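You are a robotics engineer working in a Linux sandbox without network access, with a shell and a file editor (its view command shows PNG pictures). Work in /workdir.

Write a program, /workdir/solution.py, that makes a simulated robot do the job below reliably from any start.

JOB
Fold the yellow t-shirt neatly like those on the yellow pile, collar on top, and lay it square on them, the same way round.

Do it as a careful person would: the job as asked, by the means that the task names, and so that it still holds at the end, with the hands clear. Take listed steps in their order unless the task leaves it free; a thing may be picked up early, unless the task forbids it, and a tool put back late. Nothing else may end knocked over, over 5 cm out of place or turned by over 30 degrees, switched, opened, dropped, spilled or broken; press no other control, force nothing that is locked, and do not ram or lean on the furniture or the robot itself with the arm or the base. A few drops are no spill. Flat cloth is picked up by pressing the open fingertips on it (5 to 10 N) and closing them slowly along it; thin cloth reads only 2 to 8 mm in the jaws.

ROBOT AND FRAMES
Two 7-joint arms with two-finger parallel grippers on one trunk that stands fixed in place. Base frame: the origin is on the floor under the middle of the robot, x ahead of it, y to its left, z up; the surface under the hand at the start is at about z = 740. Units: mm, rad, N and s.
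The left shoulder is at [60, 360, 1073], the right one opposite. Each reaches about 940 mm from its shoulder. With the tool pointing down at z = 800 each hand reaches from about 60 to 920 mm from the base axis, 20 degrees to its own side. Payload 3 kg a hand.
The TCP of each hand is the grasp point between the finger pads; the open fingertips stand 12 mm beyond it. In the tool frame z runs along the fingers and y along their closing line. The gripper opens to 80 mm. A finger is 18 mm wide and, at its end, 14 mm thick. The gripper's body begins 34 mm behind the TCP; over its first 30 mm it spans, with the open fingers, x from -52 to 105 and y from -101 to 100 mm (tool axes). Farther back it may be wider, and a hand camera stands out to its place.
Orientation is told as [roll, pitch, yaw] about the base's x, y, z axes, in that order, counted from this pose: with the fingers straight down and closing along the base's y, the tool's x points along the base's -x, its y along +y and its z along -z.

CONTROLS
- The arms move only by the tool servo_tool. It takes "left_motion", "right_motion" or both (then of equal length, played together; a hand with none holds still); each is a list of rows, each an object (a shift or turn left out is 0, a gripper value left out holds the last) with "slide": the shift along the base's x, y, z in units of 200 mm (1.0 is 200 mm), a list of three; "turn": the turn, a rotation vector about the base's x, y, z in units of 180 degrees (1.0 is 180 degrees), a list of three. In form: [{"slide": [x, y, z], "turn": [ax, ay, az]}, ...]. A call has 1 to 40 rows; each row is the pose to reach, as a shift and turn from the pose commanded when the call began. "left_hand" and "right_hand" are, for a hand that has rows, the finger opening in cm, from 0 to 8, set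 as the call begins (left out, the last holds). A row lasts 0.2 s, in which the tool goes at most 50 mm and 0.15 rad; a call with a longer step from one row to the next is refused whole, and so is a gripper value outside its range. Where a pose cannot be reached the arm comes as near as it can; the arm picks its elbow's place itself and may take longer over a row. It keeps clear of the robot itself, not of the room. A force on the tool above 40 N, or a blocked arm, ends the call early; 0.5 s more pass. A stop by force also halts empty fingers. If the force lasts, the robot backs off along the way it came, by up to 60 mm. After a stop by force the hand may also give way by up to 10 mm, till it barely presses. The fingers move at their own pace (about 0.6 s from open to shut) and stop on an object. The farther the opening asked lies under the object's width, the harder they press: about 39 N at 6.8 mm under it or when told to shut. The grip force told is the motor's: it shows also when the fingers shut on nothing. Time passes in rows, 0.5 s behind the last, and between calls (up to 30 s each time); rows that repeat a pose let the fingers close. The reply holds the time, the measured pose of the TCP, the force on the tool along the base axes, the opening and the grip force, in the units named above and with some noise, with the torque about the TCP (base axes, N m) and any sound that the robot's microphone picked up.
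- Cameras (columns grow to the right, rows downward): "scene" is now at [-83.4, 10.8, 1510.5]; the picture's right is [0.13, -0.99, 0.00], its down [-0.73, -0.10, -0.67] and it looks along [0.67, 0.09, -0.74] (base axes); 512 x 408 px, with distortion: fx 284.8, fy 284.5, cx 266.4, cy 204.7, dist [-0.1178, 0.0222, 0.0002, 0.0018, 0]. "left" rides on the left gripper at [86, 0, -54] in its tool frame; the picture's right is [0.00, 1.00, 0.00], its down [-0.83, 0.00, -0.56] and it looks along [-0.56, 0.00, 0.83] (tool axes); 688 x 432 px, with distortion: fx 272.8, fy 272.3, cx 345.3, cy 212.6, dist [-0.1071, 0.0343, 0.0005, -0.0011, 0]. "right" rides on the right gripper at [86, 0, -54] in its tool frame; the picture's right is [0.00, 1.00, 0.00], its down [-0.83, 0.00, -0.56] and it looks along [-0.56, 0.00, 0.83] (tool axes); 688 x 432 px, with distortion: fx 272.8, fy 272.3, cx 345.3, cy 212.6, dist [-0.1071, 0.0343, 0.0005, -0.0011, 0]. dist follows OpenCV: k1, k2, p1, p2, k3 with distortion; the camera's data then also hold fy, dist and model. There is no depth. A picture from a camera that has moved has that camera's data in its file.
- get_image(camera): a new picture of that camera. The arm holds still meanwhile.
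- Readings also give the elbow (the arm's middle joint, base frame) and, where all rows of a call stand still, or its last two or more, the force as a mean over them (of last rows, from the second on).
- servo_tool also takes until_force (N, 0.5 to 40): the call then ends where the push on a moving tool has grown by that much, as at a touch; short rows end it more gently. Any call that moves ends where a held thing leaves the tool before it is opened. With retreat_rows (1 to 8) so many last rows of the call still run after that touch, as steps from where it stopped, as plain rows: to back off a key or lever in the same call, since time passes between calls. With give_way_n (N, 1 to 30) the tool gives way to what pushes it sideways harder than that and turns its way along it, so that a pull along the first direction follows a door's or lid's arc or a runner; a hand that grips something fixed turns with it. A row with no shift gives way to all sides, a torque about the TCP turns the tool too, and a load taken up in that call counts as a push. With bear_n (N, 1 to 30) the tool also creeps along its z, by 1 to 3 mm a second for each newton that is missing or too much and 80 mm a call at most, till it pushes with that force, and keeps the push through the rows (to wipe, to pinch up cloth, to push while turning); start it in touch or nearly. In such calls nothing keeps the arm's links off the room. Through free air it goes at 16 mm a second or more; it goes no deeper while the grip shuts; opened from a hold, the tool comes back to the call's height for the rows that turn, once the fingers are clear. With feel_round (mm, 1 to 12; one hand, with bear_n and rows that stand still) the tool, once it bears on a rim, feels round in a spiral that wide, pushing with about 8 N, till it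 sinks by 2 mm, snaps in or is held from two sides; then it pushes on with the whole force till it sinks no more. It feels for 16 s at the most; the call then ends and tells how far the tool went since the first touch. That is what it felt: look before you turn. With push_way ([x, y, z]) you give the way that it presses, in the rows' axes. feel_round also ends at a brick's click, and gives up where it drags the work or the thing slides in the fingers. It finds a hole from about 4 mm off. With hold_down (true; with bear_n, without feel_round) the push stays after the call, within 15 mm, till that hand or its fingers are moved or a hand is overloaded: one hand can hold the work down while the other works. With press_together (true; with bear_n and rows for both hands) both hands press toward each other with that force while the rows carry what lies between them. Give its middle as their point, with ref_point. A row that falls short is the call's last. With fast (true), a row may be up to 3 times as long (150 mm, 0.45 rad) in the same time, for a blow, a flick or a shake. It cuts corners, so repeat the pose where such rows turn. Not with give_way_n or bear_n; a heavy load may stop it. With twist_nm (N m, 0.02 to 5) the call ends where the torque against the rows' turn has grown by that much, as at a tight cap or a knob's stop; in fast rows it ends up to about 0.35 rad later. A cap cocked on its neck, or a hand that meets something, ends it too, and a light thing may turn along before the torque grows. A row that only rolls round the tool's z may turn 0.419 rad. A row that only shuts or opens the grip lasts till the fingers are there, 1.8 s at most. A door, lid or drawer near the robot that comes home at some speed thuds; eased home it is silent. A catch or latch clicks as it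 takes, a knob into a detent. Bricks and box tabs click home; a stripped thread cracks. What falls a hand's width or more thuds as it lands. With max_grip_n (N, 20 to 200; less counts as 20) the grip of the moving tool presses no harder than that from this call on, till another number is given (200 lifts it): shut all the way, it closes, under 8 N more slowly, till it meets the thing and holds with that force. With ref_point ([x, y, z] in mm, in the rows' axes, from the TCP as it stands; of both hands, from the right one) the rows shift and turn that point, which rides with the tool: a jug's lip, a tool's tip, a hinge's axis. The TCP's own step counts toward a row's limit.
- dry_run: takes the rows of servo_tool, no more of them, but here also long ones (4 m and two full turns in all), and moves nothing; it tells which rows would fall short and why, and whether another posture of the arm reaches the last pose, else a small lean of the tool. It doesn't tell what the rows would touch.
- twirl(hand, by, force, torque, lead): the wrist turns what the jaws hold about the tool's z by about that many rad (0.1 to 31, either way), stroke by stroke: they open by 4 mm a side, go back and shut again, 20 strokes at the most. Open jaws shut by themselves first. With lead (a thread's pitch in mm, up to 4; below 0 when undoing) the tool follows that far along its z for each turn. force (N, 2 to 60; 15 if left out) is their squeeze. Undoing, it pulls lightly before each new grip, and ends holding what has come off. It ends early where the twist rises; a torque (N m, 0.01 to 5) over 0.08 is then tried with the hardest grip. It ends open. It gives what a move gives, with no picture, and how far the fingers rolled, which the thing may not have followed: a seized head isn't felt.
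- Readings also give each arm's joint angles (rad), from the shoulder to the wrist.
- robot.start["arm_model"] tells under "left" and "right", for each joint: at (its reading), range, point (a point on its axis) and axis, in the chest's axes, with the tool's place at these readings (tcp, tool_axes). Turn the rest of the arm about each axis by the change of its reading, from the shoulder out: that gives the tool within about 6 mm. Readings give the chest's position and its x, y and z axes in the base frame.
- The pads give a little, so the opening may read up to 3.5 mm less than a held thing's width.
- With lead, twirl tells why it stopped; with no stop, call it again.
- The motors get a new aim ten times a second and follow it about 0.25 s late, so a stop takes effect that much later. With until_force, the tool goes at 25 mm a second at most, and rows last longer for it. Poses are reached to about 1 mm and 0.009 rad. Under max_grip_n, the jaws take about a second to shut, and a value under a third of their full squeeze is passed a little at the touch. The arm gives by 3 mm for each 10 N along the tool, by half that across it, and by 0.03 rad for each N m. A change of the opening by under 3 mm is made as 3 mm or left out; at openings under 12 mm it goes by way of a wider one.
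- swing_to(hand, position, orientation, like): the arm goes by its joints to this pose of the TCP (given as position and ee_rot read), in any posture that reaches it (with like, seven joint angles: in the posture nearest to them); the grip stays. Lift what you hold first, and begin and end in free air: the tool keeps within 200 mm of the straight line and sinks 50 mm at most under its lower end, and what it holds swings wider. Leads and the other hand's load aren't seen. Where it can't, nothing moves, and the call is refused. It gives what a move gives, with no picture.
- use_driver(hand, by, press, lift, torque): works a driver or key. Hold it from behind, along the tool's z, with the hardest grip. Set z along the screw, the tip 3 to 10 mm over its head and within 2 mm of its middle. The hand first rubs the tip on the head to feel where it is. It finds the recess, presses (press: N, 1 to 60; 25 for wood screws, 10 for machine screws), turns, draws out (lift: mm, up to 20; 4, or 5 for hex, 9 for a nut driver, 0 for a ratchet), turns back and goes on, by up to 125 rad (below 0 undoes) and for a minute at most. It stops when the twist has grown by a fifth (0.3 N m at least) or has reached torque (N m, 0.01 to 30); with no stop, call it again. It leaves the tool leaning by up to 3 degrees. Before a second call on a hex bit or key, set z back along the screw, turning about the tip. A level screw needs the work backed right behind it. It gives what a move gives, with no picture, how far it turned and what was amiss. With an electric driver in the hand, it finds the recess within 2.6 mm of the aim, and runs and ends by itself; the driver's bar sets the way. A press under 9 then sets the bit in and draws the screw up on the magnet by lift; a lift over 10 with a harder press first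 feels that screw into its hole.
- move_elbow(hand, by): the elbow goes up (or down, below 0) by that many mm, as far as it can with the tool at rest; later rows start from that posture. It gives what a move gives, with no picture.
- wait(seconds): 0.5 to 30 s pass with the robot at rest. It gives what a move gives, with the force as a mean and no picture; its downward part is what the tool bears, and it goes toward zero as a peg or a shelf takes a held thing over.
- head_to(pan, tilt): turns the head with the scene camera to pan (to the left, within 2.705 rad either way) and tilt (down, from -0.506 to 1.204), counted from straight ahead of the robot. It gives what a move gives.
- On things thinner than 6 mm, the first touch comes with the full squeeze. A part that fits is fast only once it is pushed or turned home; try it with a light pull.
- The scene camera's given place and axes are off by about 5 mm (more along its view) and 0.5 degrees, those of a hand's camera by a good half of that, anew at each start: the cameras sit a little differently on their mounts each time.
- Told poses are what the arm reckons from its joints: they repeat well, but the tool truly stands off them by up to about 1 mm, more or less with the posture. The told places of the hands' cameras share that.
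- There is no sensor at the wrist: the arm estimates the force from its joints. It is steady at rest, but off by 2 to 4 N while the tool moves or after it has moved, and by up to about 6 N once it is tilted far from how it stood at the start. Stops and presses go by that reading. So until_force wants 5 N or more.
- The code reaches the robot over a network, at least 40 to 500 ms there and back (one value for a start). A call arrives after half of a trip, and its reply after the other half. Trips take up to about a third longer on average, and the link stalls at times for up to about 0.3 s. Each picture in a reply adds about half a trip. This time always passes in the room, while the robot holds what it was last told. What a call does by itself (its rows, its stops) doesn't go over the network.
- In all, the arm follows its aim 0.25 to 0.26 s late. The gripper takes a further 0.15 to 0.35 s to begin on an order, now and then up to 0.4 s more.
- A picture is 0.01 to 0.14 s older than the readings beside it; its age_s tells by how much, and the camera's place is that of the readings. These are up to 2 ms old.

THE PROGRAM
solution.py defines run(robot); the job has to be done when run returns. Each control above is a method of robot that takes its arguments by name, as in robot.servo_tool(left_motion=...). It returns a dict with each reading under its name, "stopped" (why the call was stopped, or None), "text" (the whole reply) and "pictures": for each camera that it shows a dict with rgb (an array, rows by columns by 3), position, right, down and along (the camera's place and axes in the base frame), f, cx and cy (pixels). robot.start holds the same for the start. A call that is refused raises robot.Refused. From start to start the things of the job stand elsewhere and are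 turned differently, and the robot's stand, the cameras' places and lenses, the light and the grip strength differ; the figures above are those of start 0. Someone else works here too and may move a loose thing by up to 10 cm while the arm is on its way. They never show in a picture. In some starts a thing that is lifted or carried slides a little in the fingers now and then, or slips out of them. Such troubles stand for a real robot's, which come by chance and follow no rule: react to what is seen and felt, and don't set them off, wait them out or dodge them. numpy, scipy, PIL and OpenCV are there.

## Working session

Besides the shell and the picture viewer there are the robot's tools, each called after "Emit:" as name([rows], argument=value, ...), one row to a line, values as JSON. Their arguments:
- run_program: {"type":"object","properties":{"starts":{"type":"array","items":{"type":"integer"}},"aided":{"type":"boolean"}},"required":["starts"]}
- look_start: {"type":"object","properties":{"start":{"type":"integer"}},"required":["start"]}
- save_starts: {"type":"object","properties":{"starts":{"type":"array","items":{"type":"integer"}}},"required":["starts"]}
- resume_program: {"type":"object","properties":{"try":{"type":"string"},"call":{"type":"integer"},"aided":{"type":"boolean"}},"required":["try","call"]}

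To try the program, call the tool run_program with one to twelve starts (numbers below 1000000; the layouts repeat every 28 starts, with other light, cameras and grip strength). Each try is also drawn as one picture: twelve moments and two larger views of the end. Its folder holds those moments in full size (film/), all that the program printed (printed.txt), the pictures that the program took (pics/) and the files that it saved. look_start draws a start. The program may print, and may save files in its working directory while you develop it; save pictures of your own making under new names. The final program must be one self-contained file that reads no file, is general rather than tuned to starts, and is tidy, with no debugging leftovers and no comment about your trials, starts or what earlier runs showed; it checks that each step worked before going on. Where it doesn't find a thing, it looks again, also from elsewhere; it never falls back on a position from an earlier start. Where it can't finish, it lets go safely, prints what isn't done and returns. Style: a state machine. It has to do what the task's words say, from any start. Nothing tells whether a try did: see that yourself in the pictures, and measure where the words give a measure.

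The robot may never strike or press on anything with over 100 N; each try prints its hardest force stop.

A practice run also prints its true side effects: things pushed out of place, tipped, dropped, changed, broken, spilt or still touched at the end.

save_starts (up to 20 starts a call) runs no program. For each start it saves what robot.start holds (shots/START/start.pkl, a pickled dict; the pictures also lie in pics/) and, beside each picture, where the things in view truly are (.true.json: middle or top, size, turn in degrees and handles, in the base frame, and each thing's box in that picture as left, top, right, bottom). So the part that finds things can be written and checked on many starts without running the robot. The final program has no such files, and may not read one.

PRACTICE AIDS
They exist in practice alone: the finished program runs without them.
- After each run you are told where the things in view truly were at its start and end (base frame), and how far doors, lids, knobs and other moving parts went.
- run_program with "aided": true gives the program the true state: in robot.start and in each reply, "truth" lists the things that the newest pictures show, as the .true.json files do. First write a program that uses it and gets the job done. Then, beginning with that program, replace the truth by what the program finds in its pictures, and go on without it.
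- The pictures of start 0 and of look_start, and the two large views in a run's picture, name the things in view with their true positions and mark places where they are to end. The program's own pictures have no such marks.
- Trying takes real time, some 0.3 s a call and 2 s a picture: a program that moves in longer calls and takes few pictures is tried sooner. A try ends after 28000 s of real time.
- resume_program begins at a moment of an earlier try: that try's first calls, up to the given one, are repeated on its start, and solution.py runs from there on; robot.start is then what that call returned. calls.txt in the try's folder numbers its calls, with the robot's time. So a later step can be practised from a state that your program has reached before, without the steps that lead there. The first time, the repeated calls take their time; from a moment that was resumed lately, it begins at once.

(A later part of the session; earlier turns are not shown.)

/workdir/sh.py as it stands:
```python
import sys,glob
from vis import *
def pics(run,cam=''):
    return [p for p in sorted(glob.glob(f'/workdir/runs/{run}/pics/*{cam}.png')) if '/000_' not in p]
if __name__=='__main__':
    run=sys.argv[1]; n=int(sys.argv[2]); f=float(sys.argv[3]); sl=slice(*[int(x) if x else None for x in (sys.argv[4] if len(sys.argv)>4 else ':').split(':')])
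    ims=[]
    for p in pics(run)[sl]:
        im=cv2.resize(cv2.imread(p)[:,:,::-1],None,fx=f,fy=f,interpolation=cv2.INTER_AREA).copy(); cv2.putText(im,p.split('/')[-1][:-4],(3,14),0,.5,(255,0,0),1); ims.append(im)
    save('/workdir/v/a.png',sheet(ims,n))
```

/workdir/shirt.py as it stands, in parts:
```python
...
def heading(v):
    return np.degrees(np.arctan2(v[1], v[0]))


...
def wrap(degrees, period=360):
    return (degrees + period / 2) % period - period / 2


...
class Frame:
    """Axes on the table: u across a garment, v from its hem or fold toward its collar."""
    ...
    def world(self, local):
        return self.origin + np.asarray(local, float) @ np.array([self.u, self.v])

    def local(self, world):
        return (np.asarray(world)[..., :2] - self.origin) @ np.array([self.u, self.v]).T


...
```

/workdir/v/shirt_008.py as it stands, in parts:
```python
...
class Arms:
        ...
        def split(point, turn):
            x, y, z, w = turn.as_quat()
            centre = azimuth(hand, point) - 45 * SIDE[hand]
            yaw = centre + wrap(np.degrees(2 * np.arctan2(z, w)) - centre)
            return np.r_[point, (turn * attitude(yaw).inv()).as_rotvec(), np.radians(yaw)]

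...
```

View /workdir/v/a.png

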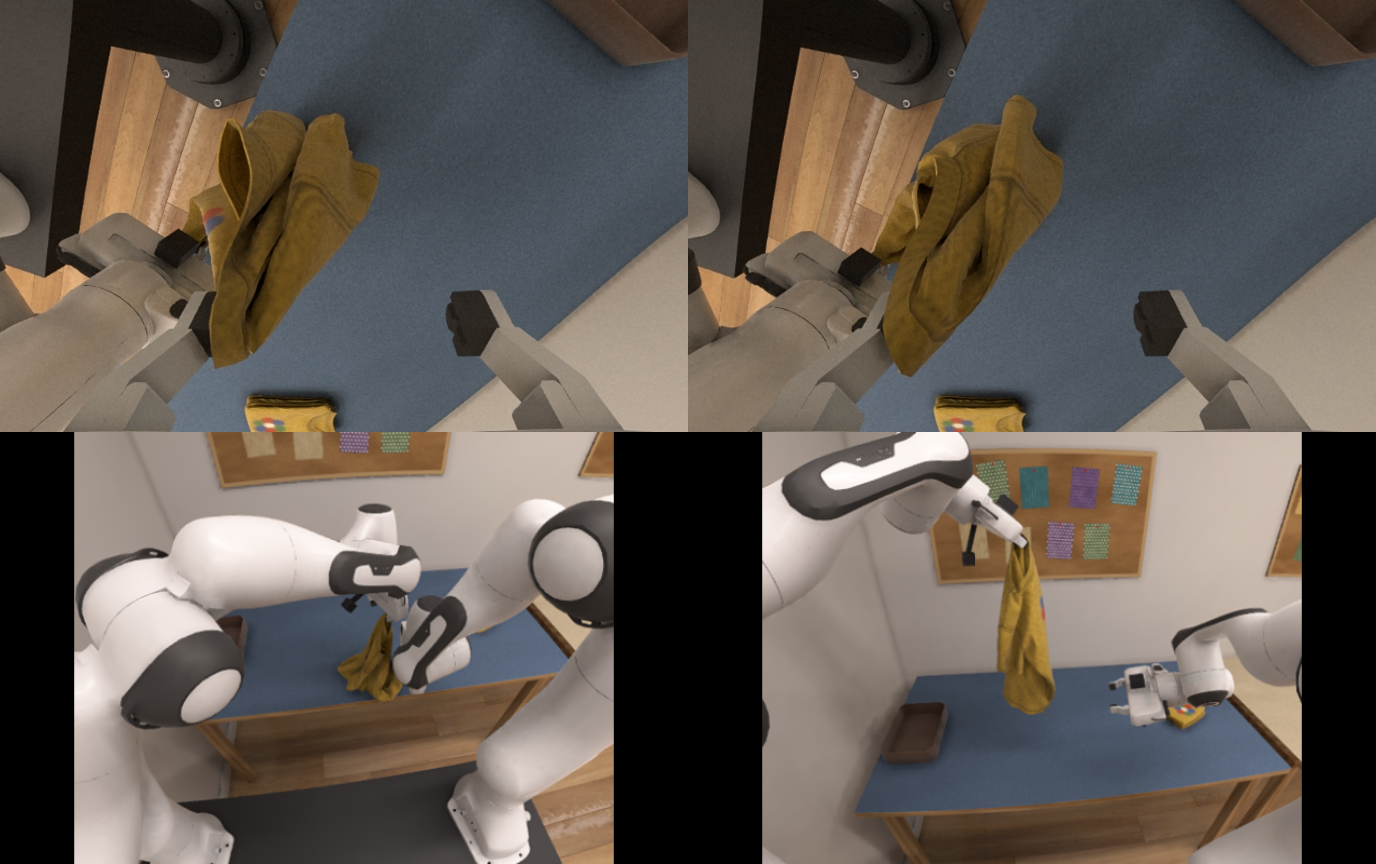

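```bash
cd /workdir && cat > sidecal.py <<'EOF'
import sys,glob,re,numpy as np
import shirt as S
rows=[]
for run in sys.argv[1:]:
  for d in sorted(glob.glob(f'runs/{run}_start*'),key=lambda s:int(s.split('start')[1])):
    L=[l for l in open(d+'/log.txt') if not l.startswith('  PIC')]
    for k,l in enumerate(L):
        if l.startswith('# side'):
            m=re.match(r'# side (-?1) (\[\[.*\]\]) \[ *([\d.]+) +([\d.]+)',l); side=int(m[1]); spots=np.array(eval(m[2])); plan=np.array([float(m[3]),float(m[4])])
            pin=[re.match(r'# pinch \w+ \[ *(-?[\d.]+) +(-?[\d.]+)\] cost (\d+) yaw (-?\d+) pitch (-?\d+)',x) for x in L[k+1:k+3]]
            W=np.array([[float(p[1]),float(p[2])] for p in pin]); ang=S.heading(W[1]-W[0])-S.heading(spots[1]-spots[0])+90
            F=S.Frame((0,0),ang); F=S.Frame(W[0]-F.world(spots[0]),ang)
            pos=lambda x,h:np.array([float(q) for q in re.search(' '+h+r'\(([^)]*)\) g',x)[1].split(',')])
            gap=lambda x,h:float(re.search(' '+h+r'\([^)]*\) g([\d.]+)',x)[1])
            j=k; 
            try:
                while not L[j].startswith('# lean'): j+=1
                a=L[j-1]; 
                while not L[j].startswith('['): j+=1
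                while 'move_elbow' in L[j] or 'swing_to' in L[j]: j+=1
                b=L[j]
                while not L[j].startswith('# edges'): j+=1
            except IndexError: continue
            e=np.array(eval(L[j][8:])).reshape(2,4)[int(side>0)]
            s=[F.local(pos(a,h))*[side,1] for h in 'LR']; t=[F.local(pos(b,h))*[side,1] for h in 'LR']
            mid=[(s[i][0]+t[i][0])/2 for i in (0,1)]
            print(d[5:].replace('_start',':').ljust(7),'%2d'%side,'hem',s[0].round().astype(int),'mid %.0f'%mid[0],'g%.1f'%gap(a,'L'),'-> %d (%+.0f)'%(e[0],e[0]-mid[0]),'| v200 %d'%e[1],'| cuff',s[1].round().astype(int),'yaw %d p%s'%(S.wrap(float(pin[1][4])-ang,180),pin[1][5]),'mid %.0f'%mid[1],'g%.1f'%gap(a,'R'),'-> %d %d (%+.0f)'%(e[2],e[3],e[2]-mid[1]))
EOF
python sidecal.py 014 015
```

```text
014:2    1 hem [147   3] mid 90 g5.8 -> 91 (+1) | v200 96 | cuff [182 340] yaw 0 p-2 mid 106 g3.8 -> 98 96 (-8)
014:2   -1 hem [132  26] mid 84 g4.3 -> 90 (+6) | v200 99 | cuff [166 349] yaw 0 p-2 mid 103 g4.5 -> 99 100 (-4)
014:3    1 hem [148  21] mid 90 g3.4 -> 84 (-6) | v200 98 | cuff [232 295] yaw 0 p-2 mid 106 g2.8 -> 101 99 (-5)
014:3   -1 hem [132  47] mid 85 g4.0 -> 82 (-3) | v200 100 | cuff [161 330] yaw 0 p-2 mid 102 g3.1 -> 101 97 (-1)
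014:4    1 hem [150  18] mid 91 g2.6 -> 95 (+4) | v200 107 | cuff [169 338] yaw 0 p-2 mid 106 g3.2 -> 112 108 (+6)
014:4   -1 hem [121  11] mid 83 g2.7 -> 79 (-4) | v200 79 | cuff [227 308] yaw -29 p-18 mid 99 g2.4 -> 82 80 (-17)
014:5    1 hem [146  -7] mid 91 g2.5 -> 96 (+5) | v200 98 | cuff [183 338] yaw 0 p-2 mid 106 g2.8 -> 96 96 (-10)
014:5   -1 hem [132   5] mid 83 g3.2 -> 87 (+4) | v200 98 | cuff [166 358] yaw 0 p-2 mid 104 g3.0 -> 101 101 (-3)
014:7    1 hem [145  -4] mid 91 g6.2 -> 89 (-2) | v200 97 | cuff [189 326] yaw 0 p-2 mid 106 g3.8 -> 97 95 (-9)
014:7   -1 hem [126  26] mid 84 g2.1 -> 91 (+7) | v200 103 | cuff [170 350] yaw 0 p-2 mid 103 g3.8 -> 101 99 (-2)
014:7    1 hem [129  23] mid 91 g3.6 -> 96 (+5) | v200 110 | cuff [146 354] yaw 0 p-2 mid 105 g3.9 -> 117 118 (+12)
014:12   1 hem [142   7] mid 91 g4.9 -> 91 (+0) | v200 95 | cuff [183 342] yaw 0 p-2 mid 105 g3.1 -> 95 96 (-10)
014:12  -1 hem [138  12] mid 84 g2.6 -> 84 (-0) | v200 92 | cuff [180 348] yaw 0 p-2 mid 105 g3.1 -> 96 98 (-9)
014:13   1 hem [142  -3] mid 91 g3.5 -> 85 (-6) | v200 91 | cuff [224 312] yaw 0 p-2 mid 105 g2.5 -> 93 94 (-12)
014:13  -1 hem [130   5] mid 87 g2.7 -> 95 (+8) | v200 102 | cuff [229 311] yaw 0 p-2 mid 106 g2.5 -> 105 102 (-1)
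014:18   1 hem [142   4] mid 90 g3.2 -> 92 (+2) | v200 95 | cuff [182 340] yaw 0 p-2 mid 106 g3.6 -> 95 94 (-11)
014:18  -1 hem [128  24] mid 83 g8.0 -> 70 (-13) | v200 86 | cuff [170 341] yaw 0 p-2 mid 105 g5.5 -> 90 92 (-15)
014:22   1 hem [150   9] mid 91 g3.1 -> 90 (-1) | v200 100 | cuff [167 342] yaw 0 p-2 mid 106 g3.4 -> 98 94 (-8)
014:22  -1 hem [131   8] mid 84 g2.7 -> 87 (+3) | v200 91 | cuff [168 338] yaw 0 p-2 mid 103 g3.9 -> 89 93 (-14)
015:1    1 hem [145   1] mid 50 g2.5 -> 48 (-2) | v200 72 | cuff [187 337] yaw 0 p-2 mid 100 g3.7 -> 89 95 (-11)
015:1   -1 hem [128   4] mid 52 g3.2 -> 60 (+8) | v200 79 | cuff [185 346] yaw 0 p-2 mid 100 g3.7 -> 93 94 (-7)
015:2    1 hem [144   1] mid 60 g3.0 -> 59 (-1) | v200 80 | cuff [169 338] yaw 0 p-2 mid 101 g3.0 -> 93 95 (-8)
015:2   -1 hem [131  13] mid 62 g3.0 -> 68 (+6) | v200 86 | cuff [171 348] yaw 0 p-2 mid 100 g3.7 -> 94 99 (-6)
015:4    1 hem [130   9] mid 51 g3.4 -> 46 (-5) | v200 72 | cuff [231 298] yaw 0 p-2 mid 96 g2.6 -> 85 90 (-11)
015:4   -1 hem [147  31] mid 57 g1.9 -> 43 (-14) | v200 61 | cuff [210 309] yaw -59 p18 mid 98 g3.2 -> 72 75 (-26)
015:5    1 hem [140  31] mid 64 g3.2 -> 56 (-8) | v200 79 | cuff [202 318] yaw 0 p-2 mid 99 g3.5 -> 93 99 (-6)
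015:5   -1 hem [133  -7] mid 61 g2.3 -> 78 (+17) | v200 92 | cuff [182 335] yaw 0 p-2 mid 99 g2.3 -> 99 100 (+0)
015:7    1 hem [146   1] mid 71 g2.4 -> 71 (+0) | v200 87 | cuff [182 330] yaw 0 p-2 mid 103 g3.7 -> 96 98 (-7)
015:7   -1 hem [138   6] mid 68 g3.0 -> 68 (-0) | v200 88 | cuff [189 331] yaw 0 p-2 mid 101 g3.9 -> 103 110 (+2)
015:12   1 hem [145   8] mid 60 g2.3 -> 65 (+5) | v200 81 | cuff [182 340] yaw 0 p-2 mid 102 g3.6 -> 93 99 (-9)
015:12  -1 hem [135   3] mid 58 g4.7 -> 63 (+5) | v200 81 | cuff [172 347] yaw 0 p-2 mid 101 g2.9 -> 93 100 (-8)
015:13   1 hem [131  -1] mid 70 g4.0 -> 62 (-8) | v200 85 | cuff [162 346] yaw 0 p-2 mid 103 g3.2 -> 96 101 (-7)
015:13  -1 hem [127  11] mid 73 g3.1 -> 78 (+5) | v200 93 | cuff [169 360] yaw 0 p-2 mid 102 g2.5 -> 100 102 (-2)
015:16   1 hem [147  11] mid 62 g6.3 -> 45 (-17) | v200 79 | cuff [189 327] yaw 0 p-2 mid 101 g3.8 -> 96 105 (-5)
015:16  -1 hem [132  19] mid 68 g3.8 -> 57 (-11) | v200 61 | cuff [196 321] yaw -44 p-18 mid 95 g2.4 -> 66 65 (-29)
015:18   1 hem [138  11] mid 53 g3.4 -> 50 (-3) | v200 74 | cuff [178 319] yaw 0 p-2 mid 97 g6.1 -> 91 97 (-6)
015:18  -1 hem [132  10] mid 52 g4.4 -> 50 (-2) | v200 69 | cuff [173 338] yaw 0 p-2 mid 97 g4.2 -> 83 87 (-14)
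015:19   1 hem [144  33] mid 73 g3.6 -> 65 (-8) | v200 92 | cuff [171 339] yaw 0 p-2 mid 103 g6.2 -> 106 111 (+3)
015:19  -1 hem [141  43] mid 73 g7.7 -> 74 (+1) | v200 81 | cuff [218 298] yaw 0 p-18 mid 93 g3.6 -> 89 90 (-4)
015:22   1 hem [144   8] mid 61 g3.4 -> 62 (+1) | v200 81 | cuff [165 351] yaw 0 p-2 mid 103 g6.0 -> 93 98 (-10)
```

```bash
cd /workdir && ls && wc -l shirt.py dev.py mock.py && sed -n 1,420p shirt.py
```

```text
__pycache__
brief.py
dev.py
dview.py
elb.py
fit2.py
fit3.py
fit_dev.py
folds.py
hybrid.py
kin.py
lay.py
lib0.py
mock.py
perr.py
pics
pilev.py
pilev2.py
runs
seq.py
sh.py
shirt.py
shirt_011.py
shirt_014.py
shots
show.sh
sidecal.py
solution.py
start0
sv.py
sw.py
t1.py
v
vis.py
 1141 shirt.py
   29 dev.py
   43 mock.py
 1213 total
"""Fold the yellow t-shirt from the basket and lay it on the yellow pile."""
from collections import namedtuple

import cv2
import numpy as np
from scipy import ndimage
from scipy.optimize import least_squares
from scipy.spatial.transform import Rotation

HANDS = ("left", "right")
OTHER = {"left": "right", "right": "left"}
SIDE = {"left": 1, "right": -1}
DOWN = np.diag([-1.0, 1.0, -1.0])
WRIST = 154
BODY = np.array([[x, y, -34] for x in (-45, 35) for y in (-100, -50, 0, 50, 100)]
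                + [[105, y, -34] for y in (-25, 25)]) @ DOWN

TABLE = 740.0
RIM = TABLE + 60
PILE_TOP = TABLE + 41

# Half of the flat shirt: u across it, v from the hem to the collar.
HALF = np.array([[0, 0], [155, 0], [152, 245], [192, 228], [240, 318], [138, 378], [52, 410], [0, 400]], float)
OUTLINE = np.vstack([HALF, HALF[::-1] * [-1, 1]])
HEM, CUFF, PRINT = HALF[1], HALF[4], np.array([0.0, 245.0])
LENGTH = HALF[:, 1].max()

CELL = 2.0
ORIGIN = np.array([100.0, -1000.0])
GRID = ORIGIN + CELL * np.stack(np.meshgrid(np.arange(520), np.arange(800), indexing="ij"), -1)

P = dict(U=150, tow=10, opening=38, fold_open=34, fold_cuff=90, fold_hem=60, bend=10, drop=42, lean=35, exit=25, pat=1,
         slant=10, duck_yaw=0, duck_lean=55, far_lean=8,
         half_open=56, upper=215, half_lean=35, half_drop=52, corner=0,
         carry_open=56, carry_depth=14, carry_tilt=10, carry_lean=0, stop=None, limit=380)


def note(*words):
    pass


class Setback(Exception):
    """A step did not work."""


# ---------------------------------------------------------------- geometry

def unit(v):
    v = np.asarray(v, float)
    return v / np.linalg.norm(v)


def perp(v):
    return np.array([-v[1], v[0]])


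def heading(v):
    return np.degrees(np.arctan2(v[1], v[0]))


def toward(degrees):
    return np.array([np.cos(np.radians(degrees)), np.sin(np.radians(degrees))])


def wrap(degrees, period=360):
    return (degrees + period / 2) % period - period / 2


def at(xy, z):
    return np.array([xy[0], xy[1], z], float)


def attitude(yaw, pitch=0.0):
    return Rotation.from_euler("xyz", [0, pitch, yaw], degrees=True)


def tilt(way, degrees):
    """The turn that makes the fingers point toward this heading by so many degrees."""
    return Rotation.from_rotvec(np.multiply.outer(np.radians(degrees), at(-perp(toward(way)), 0)))


def shoulder(hand):
    return np.array([60.0, 360.0 * SIDE[hand], 1073.0])


def azimuth(hand, point):
    return heading(np.asarray(point[:2]) - shoulder(hand)[:2])


def wrist(hand, point, turn):
    """Where the wrist stands for this pose of the tool, seen from the shoulder."""
    along = turn.apply(DOWN[:, 2])
    arm = np.asarray(point) - 207 * along - shoulder(hand)
    return arm - 88 * unit(arm - along * (arm @ along))


def extension(hand, point, turn):
    return np.linalg.norm(wrist(hand, point, turn))


def easy_yaw(hand, point):
    """The yaw in the middle of the wrist's range."""
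    return azimuth(hand, point) - 45 * SIDE[hand]


def usable(hand, point, yaw):
    """The same direction, counted from the middle of the wrist's range."""
    return easy_yaw(hand, point) + wrap(yaw - easy_yaw(hand, point))


def reaching(hand, point, yaw, least=0):
    """Pose with about this yaw, leaning away from the shoulder as far as the reach asks for."""
    yaw = easy_yaw(hand, point) + np.clip(yaw - easy_yaw(hand, point), -WRIST, WRIST)
    turns = tilt(azimuth(hand, point), np.arange(0, 72, 2)) * attitude(yaw)
    clear = point[2] + (turns.as_matrix()[:, 2] @ BODY.T).min(1) > TABLE + 9
    clear[0] = True
    costs = [10 * max(extension(hand, point, turns[i]) - 695, 0) + abs(2 * i - least) for i in np.flatnonzero(clear)]
    return np.asarray(point, float), turns[np.flatnonzero(clear)[np.argmin(costs)]]


def leaning(hand, point, yaw, way, most):
    """Pose with the fingers pointing toward `way` by up to `most` degrees, as far as reach and table allow."""
    point, upright = reaching(hand, point, yaw)
    for degrees in np.arange(most, 0, -3):
        turn = tilt(way, degrees) * upright
        if 360 < extension(hand, point, turn) < 700 and point[2] + turn.apply(BODY)[:, 2].min() > TABLE + 14:
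            return point, turn
    return point, upright


# ---------------------------------------------------------------- pictures

def project(picture, points):
    rel = np.asarray(points, float) - picture["position"]
    depth = rel @ np.asarray(picture["along"])
    x = rel @ np.asarray(picture["right"]) / np.maximum(depth, 1e-3)
    y = rel @ np.asarray(picture["down"]) / np.maximum(depth, 1e-3)
    k1, k2, p1, p2, k3 = picture["dist"]
    r2 = x * x + y * y
    gain = 1 + r2 * (k1 + r2 * (k2 + r2 * k3))
    u = picture["f"] * (x * gain + 2 * p1 * x * y + p2 * (r2 + 2 * x * x)) + picture["cx"]
    v = picture["fy"] * (y * gain + p1 * (r2 + 2 * y * y) + 2 * p2 * x * y) + picture["cy"]
    hidden = (depth < 1) | (r2 > 4)
    return np.where(hidden, -1e3, u).astype(np.float32), np.where(hidden, -1e3, v).astype(np.float32)


def white_balance(rgb):
    image = cv2.GaussianBlur(rgb, (0, 0), 1).astype(np.float32)
    light = image.max(2)
    grey = (image.min(2) > 0.8 * light) & (light > np.percentile(light, 60)) & (light < 245)
    if grey.sum() < 200:
        return np.ones(3, np.float32)
    return 1 / np.median(image[grey] / image[grey][:, 1:2], 0)


def colours(image):
    """Masks of the shirts' yellow, the red and green of their print, and the table's blue."""
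    hue, sat, light = cv2.split(cv2.cvtColor(image, cv2.COLOR_RGB2HSV))
    lit = light > 0.05
    yellow = (hue > 35) & (hue < 64) & (sat > 0.45) & lit
    red = (np.abs(wrap(hue)) < 12) & (sat > 0.5) & lit
    green = (hue >= 64) & (hue < 160) & (sat > 0.35) & lit
    blue = (hue > 185) & (hue < 255) & (sat > 0.12)
    return yellow, red, green, blue


def disc(radius):
    size = 2 * int(round(radius / CELL)) + 1
    return cv2.getStructuringElement(cv2.MORPH_ELLIPSE, (size, size))


def morph(mask, operation, radius):
    return cv2.morphologyEx(mask.astype(np.uint8), operation, disc(radius)) > 0


def area(mask):
    return mask.sum() * CELL ** 2


def blobs(mask, least):
    labels, count = ndimage.label(mask)
    sizes = np.bincount(labels.ravel())[1:] * CELL ** 2
    return [labels == i + 1 for i in np.argsort(-sizes) if sizes[i] >= least]


def filled(polygon):
    cells = np.round((np.asarray(polygon) - ORIGIN) / CELL * 8).astype(np.int32)[:, ::-1]
    return cv2.fillPoly(np.zeros(GRID.shape[:2], np.uint8), [cells], 1, shift=3) > 0


def convex(mask):
    return filled(cv2.convexHull(GRID[mask].astype(np.float32))[:, 0])


def distance_map(mask):
    """Signed distance to the mask's border, below zero inside."""
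    def depth(m):
        return cv2.distanceTransform(m.astype(np.uint8), cv2.DIST_L2, 5)
    return CELL * np.where(mask, 0.5 - depth(mask), depth(~mask) - 0.5)


def value_at(field, points):
    cells = (np.asarray(points)[..., :2] - ORIGIN) / CELL
    return ndimage.map_coordinates(field, np.moveaxis(cells, -1, 0), order=1, mode="nearest")


class Shot:
    """One picture with its colours set right."""

    def __init__(self, picture, gain, on_hand):
        self.picture = picture
        self.image = cv2.GaussianBlur(picture["rgb"].astype(np.float32), (0, 0), 0.8) * gain / 255
        self.clear_rows = picture["cy"] + 0.36 * picture["fy"] if on_hand else self.image.shape[0]

    def shows_cloth(self, points, except_for=None):
        """Which of these points lie on cloth in the picture; the hull of `except_for` does not count."""
        yellow, red, green, _ = colours(self.image)
        cloth = (yellow | red | green).astype(np.uint8)
        if except_for is not None:
            pixels = np.column_stack(project(self.picture, except_for)).astype(np.int32)
            cv2.fillConvexPoly(cloth, cv2.convexHull(pixels), 0)
        return ndimage.map_coordinates(cloth, project(self.picture, points)[::-1], order=0) > 0

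    def plan(self, z):
        return Plan(self, z)


class Plan:
    """A picture redrawn from above, for things at one height."""

    def __init__(self, shot, z):
        u, v = project(shot.picture, np.dstack([GRID, np.full(GRID.shape[:2], z)]))
        self.seen = (u > 1) & (v > 1) & (u < shot.image.shape[1] - 2) & (v < shot.clear_rows - 2)
        self.image = cv2.remap(shot.image, u, v, cv2.INTER_LINEAR)
        yellow, red, green, blue = (m & self.seen for m in colours(self.image))
        near_yellow = morph(morph(yellow, cv2.MORPH_OPEN, 3), cv2.MORPH_DILATE, 30)
        self.red = morph(red & near_yellow, cv2.MORPH_OPEN, 4)
        cloth = morph(yellow | self.red | (green & near_yellow), cv2.MORPH_CLOSE, 2)
        self.cloth = morph(ndimage.binary_fill_holes(cloth), cv2.MORPH_OPEN, 3)
        self.table = morph(blue & ~self.cloth, cv2.MORPH_OPEN, 4)


class Frame:
    """Axes on the table: u across a garment, v from its hem or fold toward its collar."""

    def __init__(self, origin, angle):
        self.origin, self.angle = np.asarray(origin, float), angle
        self.v = toward(angle)
        self.u = -perp(self.v)

    def world(self, local):
        return self.origin + np.asarray(local, float) @ np.array([self.u, self.v])

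    def local(self, world):
        return (np.asarray(world)[..., :2] - self.origin) @ np.array([self.u, self.v]).T


class Block(Frame):
    """The rectangle of a folded garment; its origin is the middle of the end away from the collar."""

    def __init__(self, mask, angle):
        points = GRID[mask]
        super().__init__(points.mean(0), angle)
        for _ in range(4):
            u, v = self.local(points).T
            levels = np.linspace(*np.percentile(v, [15, 85]), 15)
            sides = np.array([[u[row].min(), u[row].max()] for row in np.abs(v - levels[:, None]) < 3])
            slope, middle = np.polyfit(levels, sides.mean(1), 1)
            super().__init__(self.world([middle, 0]), self.angle - np.degrees(np.arctan(slope)))
        u, v = self.local(points).T
        self.width = np.median(sides[:, 1] - sides[:, 0]) + CELL
        levels = np.linspace(-0.42, 0.42, 15) * self.width
        ends = np.array([[v[row].min(), v[row].max()] for row in np.abs(u - levels[:, None]) < 3 if row.any()])
        first, last = np.median(ends[:, 0]), np.percentile(ends[:, 1], 80)
        self.length = last - first + CELL
        self.origin = self.world([0, first - CELL / 2])
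        self.middle = self.world([0, self.length / 2])
        u, v = self.local(points).T
        beyond = np.maximum(np.abs(u) - self.width / 2, np.abs(v - self.length / 2) - self.length / 2)
        self.sticks_out = np.sort(beyond)[-10]
        self.fill = area(mask) / (self.width * self.length)
        self.mask = mask

    def box(self, margin):
        """Corners of the pile that stands on this rectangle."""
        return np.array([at(self.world([u * (self.width / 2 + margin), self.length / 2 + v * (self.length / 2 + margin)]), z)
                         for u in (-1, 1) for v in (-1, 1) for z in (TABLE, PILE_TOP)])

    def __repr__(self):
        return "Block(%.0f,%.0f a%.1f %.0fx%.0f out%.0f fill%.2f)" % (
            *self.middle, self.angle, self.width, self.length, self.sticks_out, self.fill)


def border(polygon, spacing=10):
    parts = [np.linspace(a, b, int(np.linalg.norm(b - a) / spacing) + 1, endpoint=False)
             for a, b in zip(polygon[:-1], polygon[1:])]
    return np.vstack(parts)


def search_outline(mask, red, expected, unknown):
    """Score and frame of the shirt's outline where it suits the mask best; the shoulder line counts most."""
    cell, size, middle = 4 * CELL, 44, 220
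    steps = cell * np.arange(-size, size + 1)
    u, v = np.meshgrid(steps, steps + middle, indexing="ij")
    outline = OUTLINE.astype(np.float32)
    depth = np.reshape([cv2.pointPolygonTest(outline, p, True) for p in zip(u.ravel(), v.ravel())], u.shape)
    top, sleeve = v > CUFF[1], (depth > 0) & (np.abs(u) > HEM[0])
    edge = depth / 18 * np.exp(-0.5 * (depth / 18) ** 2) * np.where(top, 3, 1)
    face = np.clip(depth / 20, -1, 1) * np.where(top, 1, 0.4) * np.where(sleeve, 0.5, 1)
    pattern = (edge + face).astype(np.float32)
    cover = np.maximum(mask, 0.5 * (unknown & morph(mask, cv2.MORPH_DILATE, 30)))
    coarse = np.pad(cv2.resize(cover.astype(np.float32), None, fx=0.25, fy=0.25, interpolation=cv2.INTER_AREA), size)
    centres = GRID[::4, ::4] + 1.5 * CELL
    found = []
    for angle in range(-180, 180, 5):
        turned = cv2.warpAffine(pattern, cv2.getRotationMatrix2D((size, size), angle - 90, 1), pattern.shape)
        score = cv2.matchTemplate(coarse, turned, cv2.TM_CCORR)
        if area(red) > 300:
            off = centres + (PRINT[1] - middle) * toward(angle) - GRID[red].mean(0)
            score += 200 * (np.exp(-(off ** 2).sum(-1) / 2500) - 1)
        score += 120 * any(abs(wrap(angle - likely)) < 35 for likely in expected)
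        best = np.unravel_index(score.argmax(), score.shape)
        found.append((score[best], Frame(centres[best] - middle * toward(angle), angle)))
    return max(found, key=lambda fit: fit[0])


class Spread(Frame):
    """The shirt's outline fitted closely to a mask."""

    def __init__(self, mask, guess):
        field = distance_map(mask)
        rim = border(OUTLINE)
        weight = np.where(np.abs(rim[:, 0]) > HEM[0] + 2, 0.3, 1.0)

        def misfit(shift):
            return weight * value_at(field, Frame(guess.origin + shift[:2], guess.angle + shift[2]).world(rim))

        shift = least_squares(lambda s: misfit(s - 100), [100, 100, 100], loss="cauchy", f_scale=6,
                              diff_step=5e-3, max_nfev=30).x - 100
        super().__init__(guess.origin + shift[:2], guess.angle + shift[2])
        model = filled(self.world(OUTLINE))
        counts = (np.abs(self.local(GRID)[..., 0]) < HEM[0]) | mask
        self.overlap = (model & mask & counts).sum() / ((model | mask) & counts).sum()
        self.top_gap = value_at(field, self.world(rim[rim[:, 1] > 370])).max()
        self.see(mask)

    def see(self, mask):
        self.mask = mask
        self.points = self.local(GRID[mask])
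        self.inner = self.local(GRID[distance_map(mask) < -11])

    def centre_on_collar(self):
        """Lay the v axis from the middle of the hem through the middle of the collar."""
        u, v = self.points.T
        tips = [self.corner([0.35 * side, 1], self.points[(side * u > 15) & (side * u < 85)]) for side in (-1, 1)]
        collar = self.world(np.mean(tips, 0))
        hem = self.world([(self.edge(1, 70) - self.edge(-1, 70)) / 2, 0])
        note("collar tips", np.round(tips).tolist())
        super().__init__(hem, heading(collar - hem))
        self.see(self.mask)

    def edge(self, side, level):
        """How far the cloth reaches to one side at this level."""
        u, v = self.points.T
        return np.max(side * u[np.abs(v - level) < 4], initial=0)

    def corner(self, direction, points=None):
        points = self.inner if points is None else points
        reach = points @ unit(direction)
        return points[reach > reach.max() - 2].mean(0)

    def hem(self, side):
        return self.corner([side, -1])

    def shoulder(self, side, width):
        return self.corner([0.6 * side, 0.8], self.inner[np.abs(self.inner[:, 0]) < width])

    def __repr__(self):
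        return "Spread(%.0f,%.0f a%.1f ov%.2f top%.0f hem %s %s cuff %s %s area %.0f)" % (
            *self.origin, self.angle, self.overlap, self.top_gap, self.hem(-1).round(), self.hem(1).round(),
            self.corner([-.85, .5]).round(), self.corner([.85, .5]).round(), area(self.mask) / 1000)


def squareness(mask):
    """For each cell, how unlike a long-sided square corner the mask is around it."""
    shares = [cv2.filter2D(mask.astype(np.float32), -1, disc(r) / disc(r).sum(), borderType=cv2.BORDER_CONSTANT)
              for r in (45, 130)]
    return np.abs(shares[0] - 0.45) + 2 * np.abs(shares[1] - 0.31)


# ---------------------------------------------------------------- the arms

def split_yaw(hand, point, turn):
    """The turn about the vertical in degrees, and the lean that remains."""
    z, w = turn.as_quat()[2:]
    yaw = usable(hand, point, np.degrees(2 * np.arctan2(z, w)))
    return yaw, (turn * attitude(yaw).inv()).as_rotvec()


class Arms:
    """Moves in the base frame, and what the hands hold."""

    def __init__(self, robot):
        self.robot, self.now = robot, robot.start
        self.holding = set()
        self.grips = 0
        self.play = {"left": 0.45, "right": 1.2}

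    def position(self, hand):
        return np.array(self.now[hand + "_position"], float)

    def turn(self, hand):
        return Rotation.from_euler("xyz", self.now[hand + "_ee_rot"])

    def yaw(self, hand):
        return split_yaw(hand, self.position(hand), self.turn(hand))[0]

    def has_cloth(self, hand):
        return 0.8 < self.now[hand + "_finger_gap"] < 30
```

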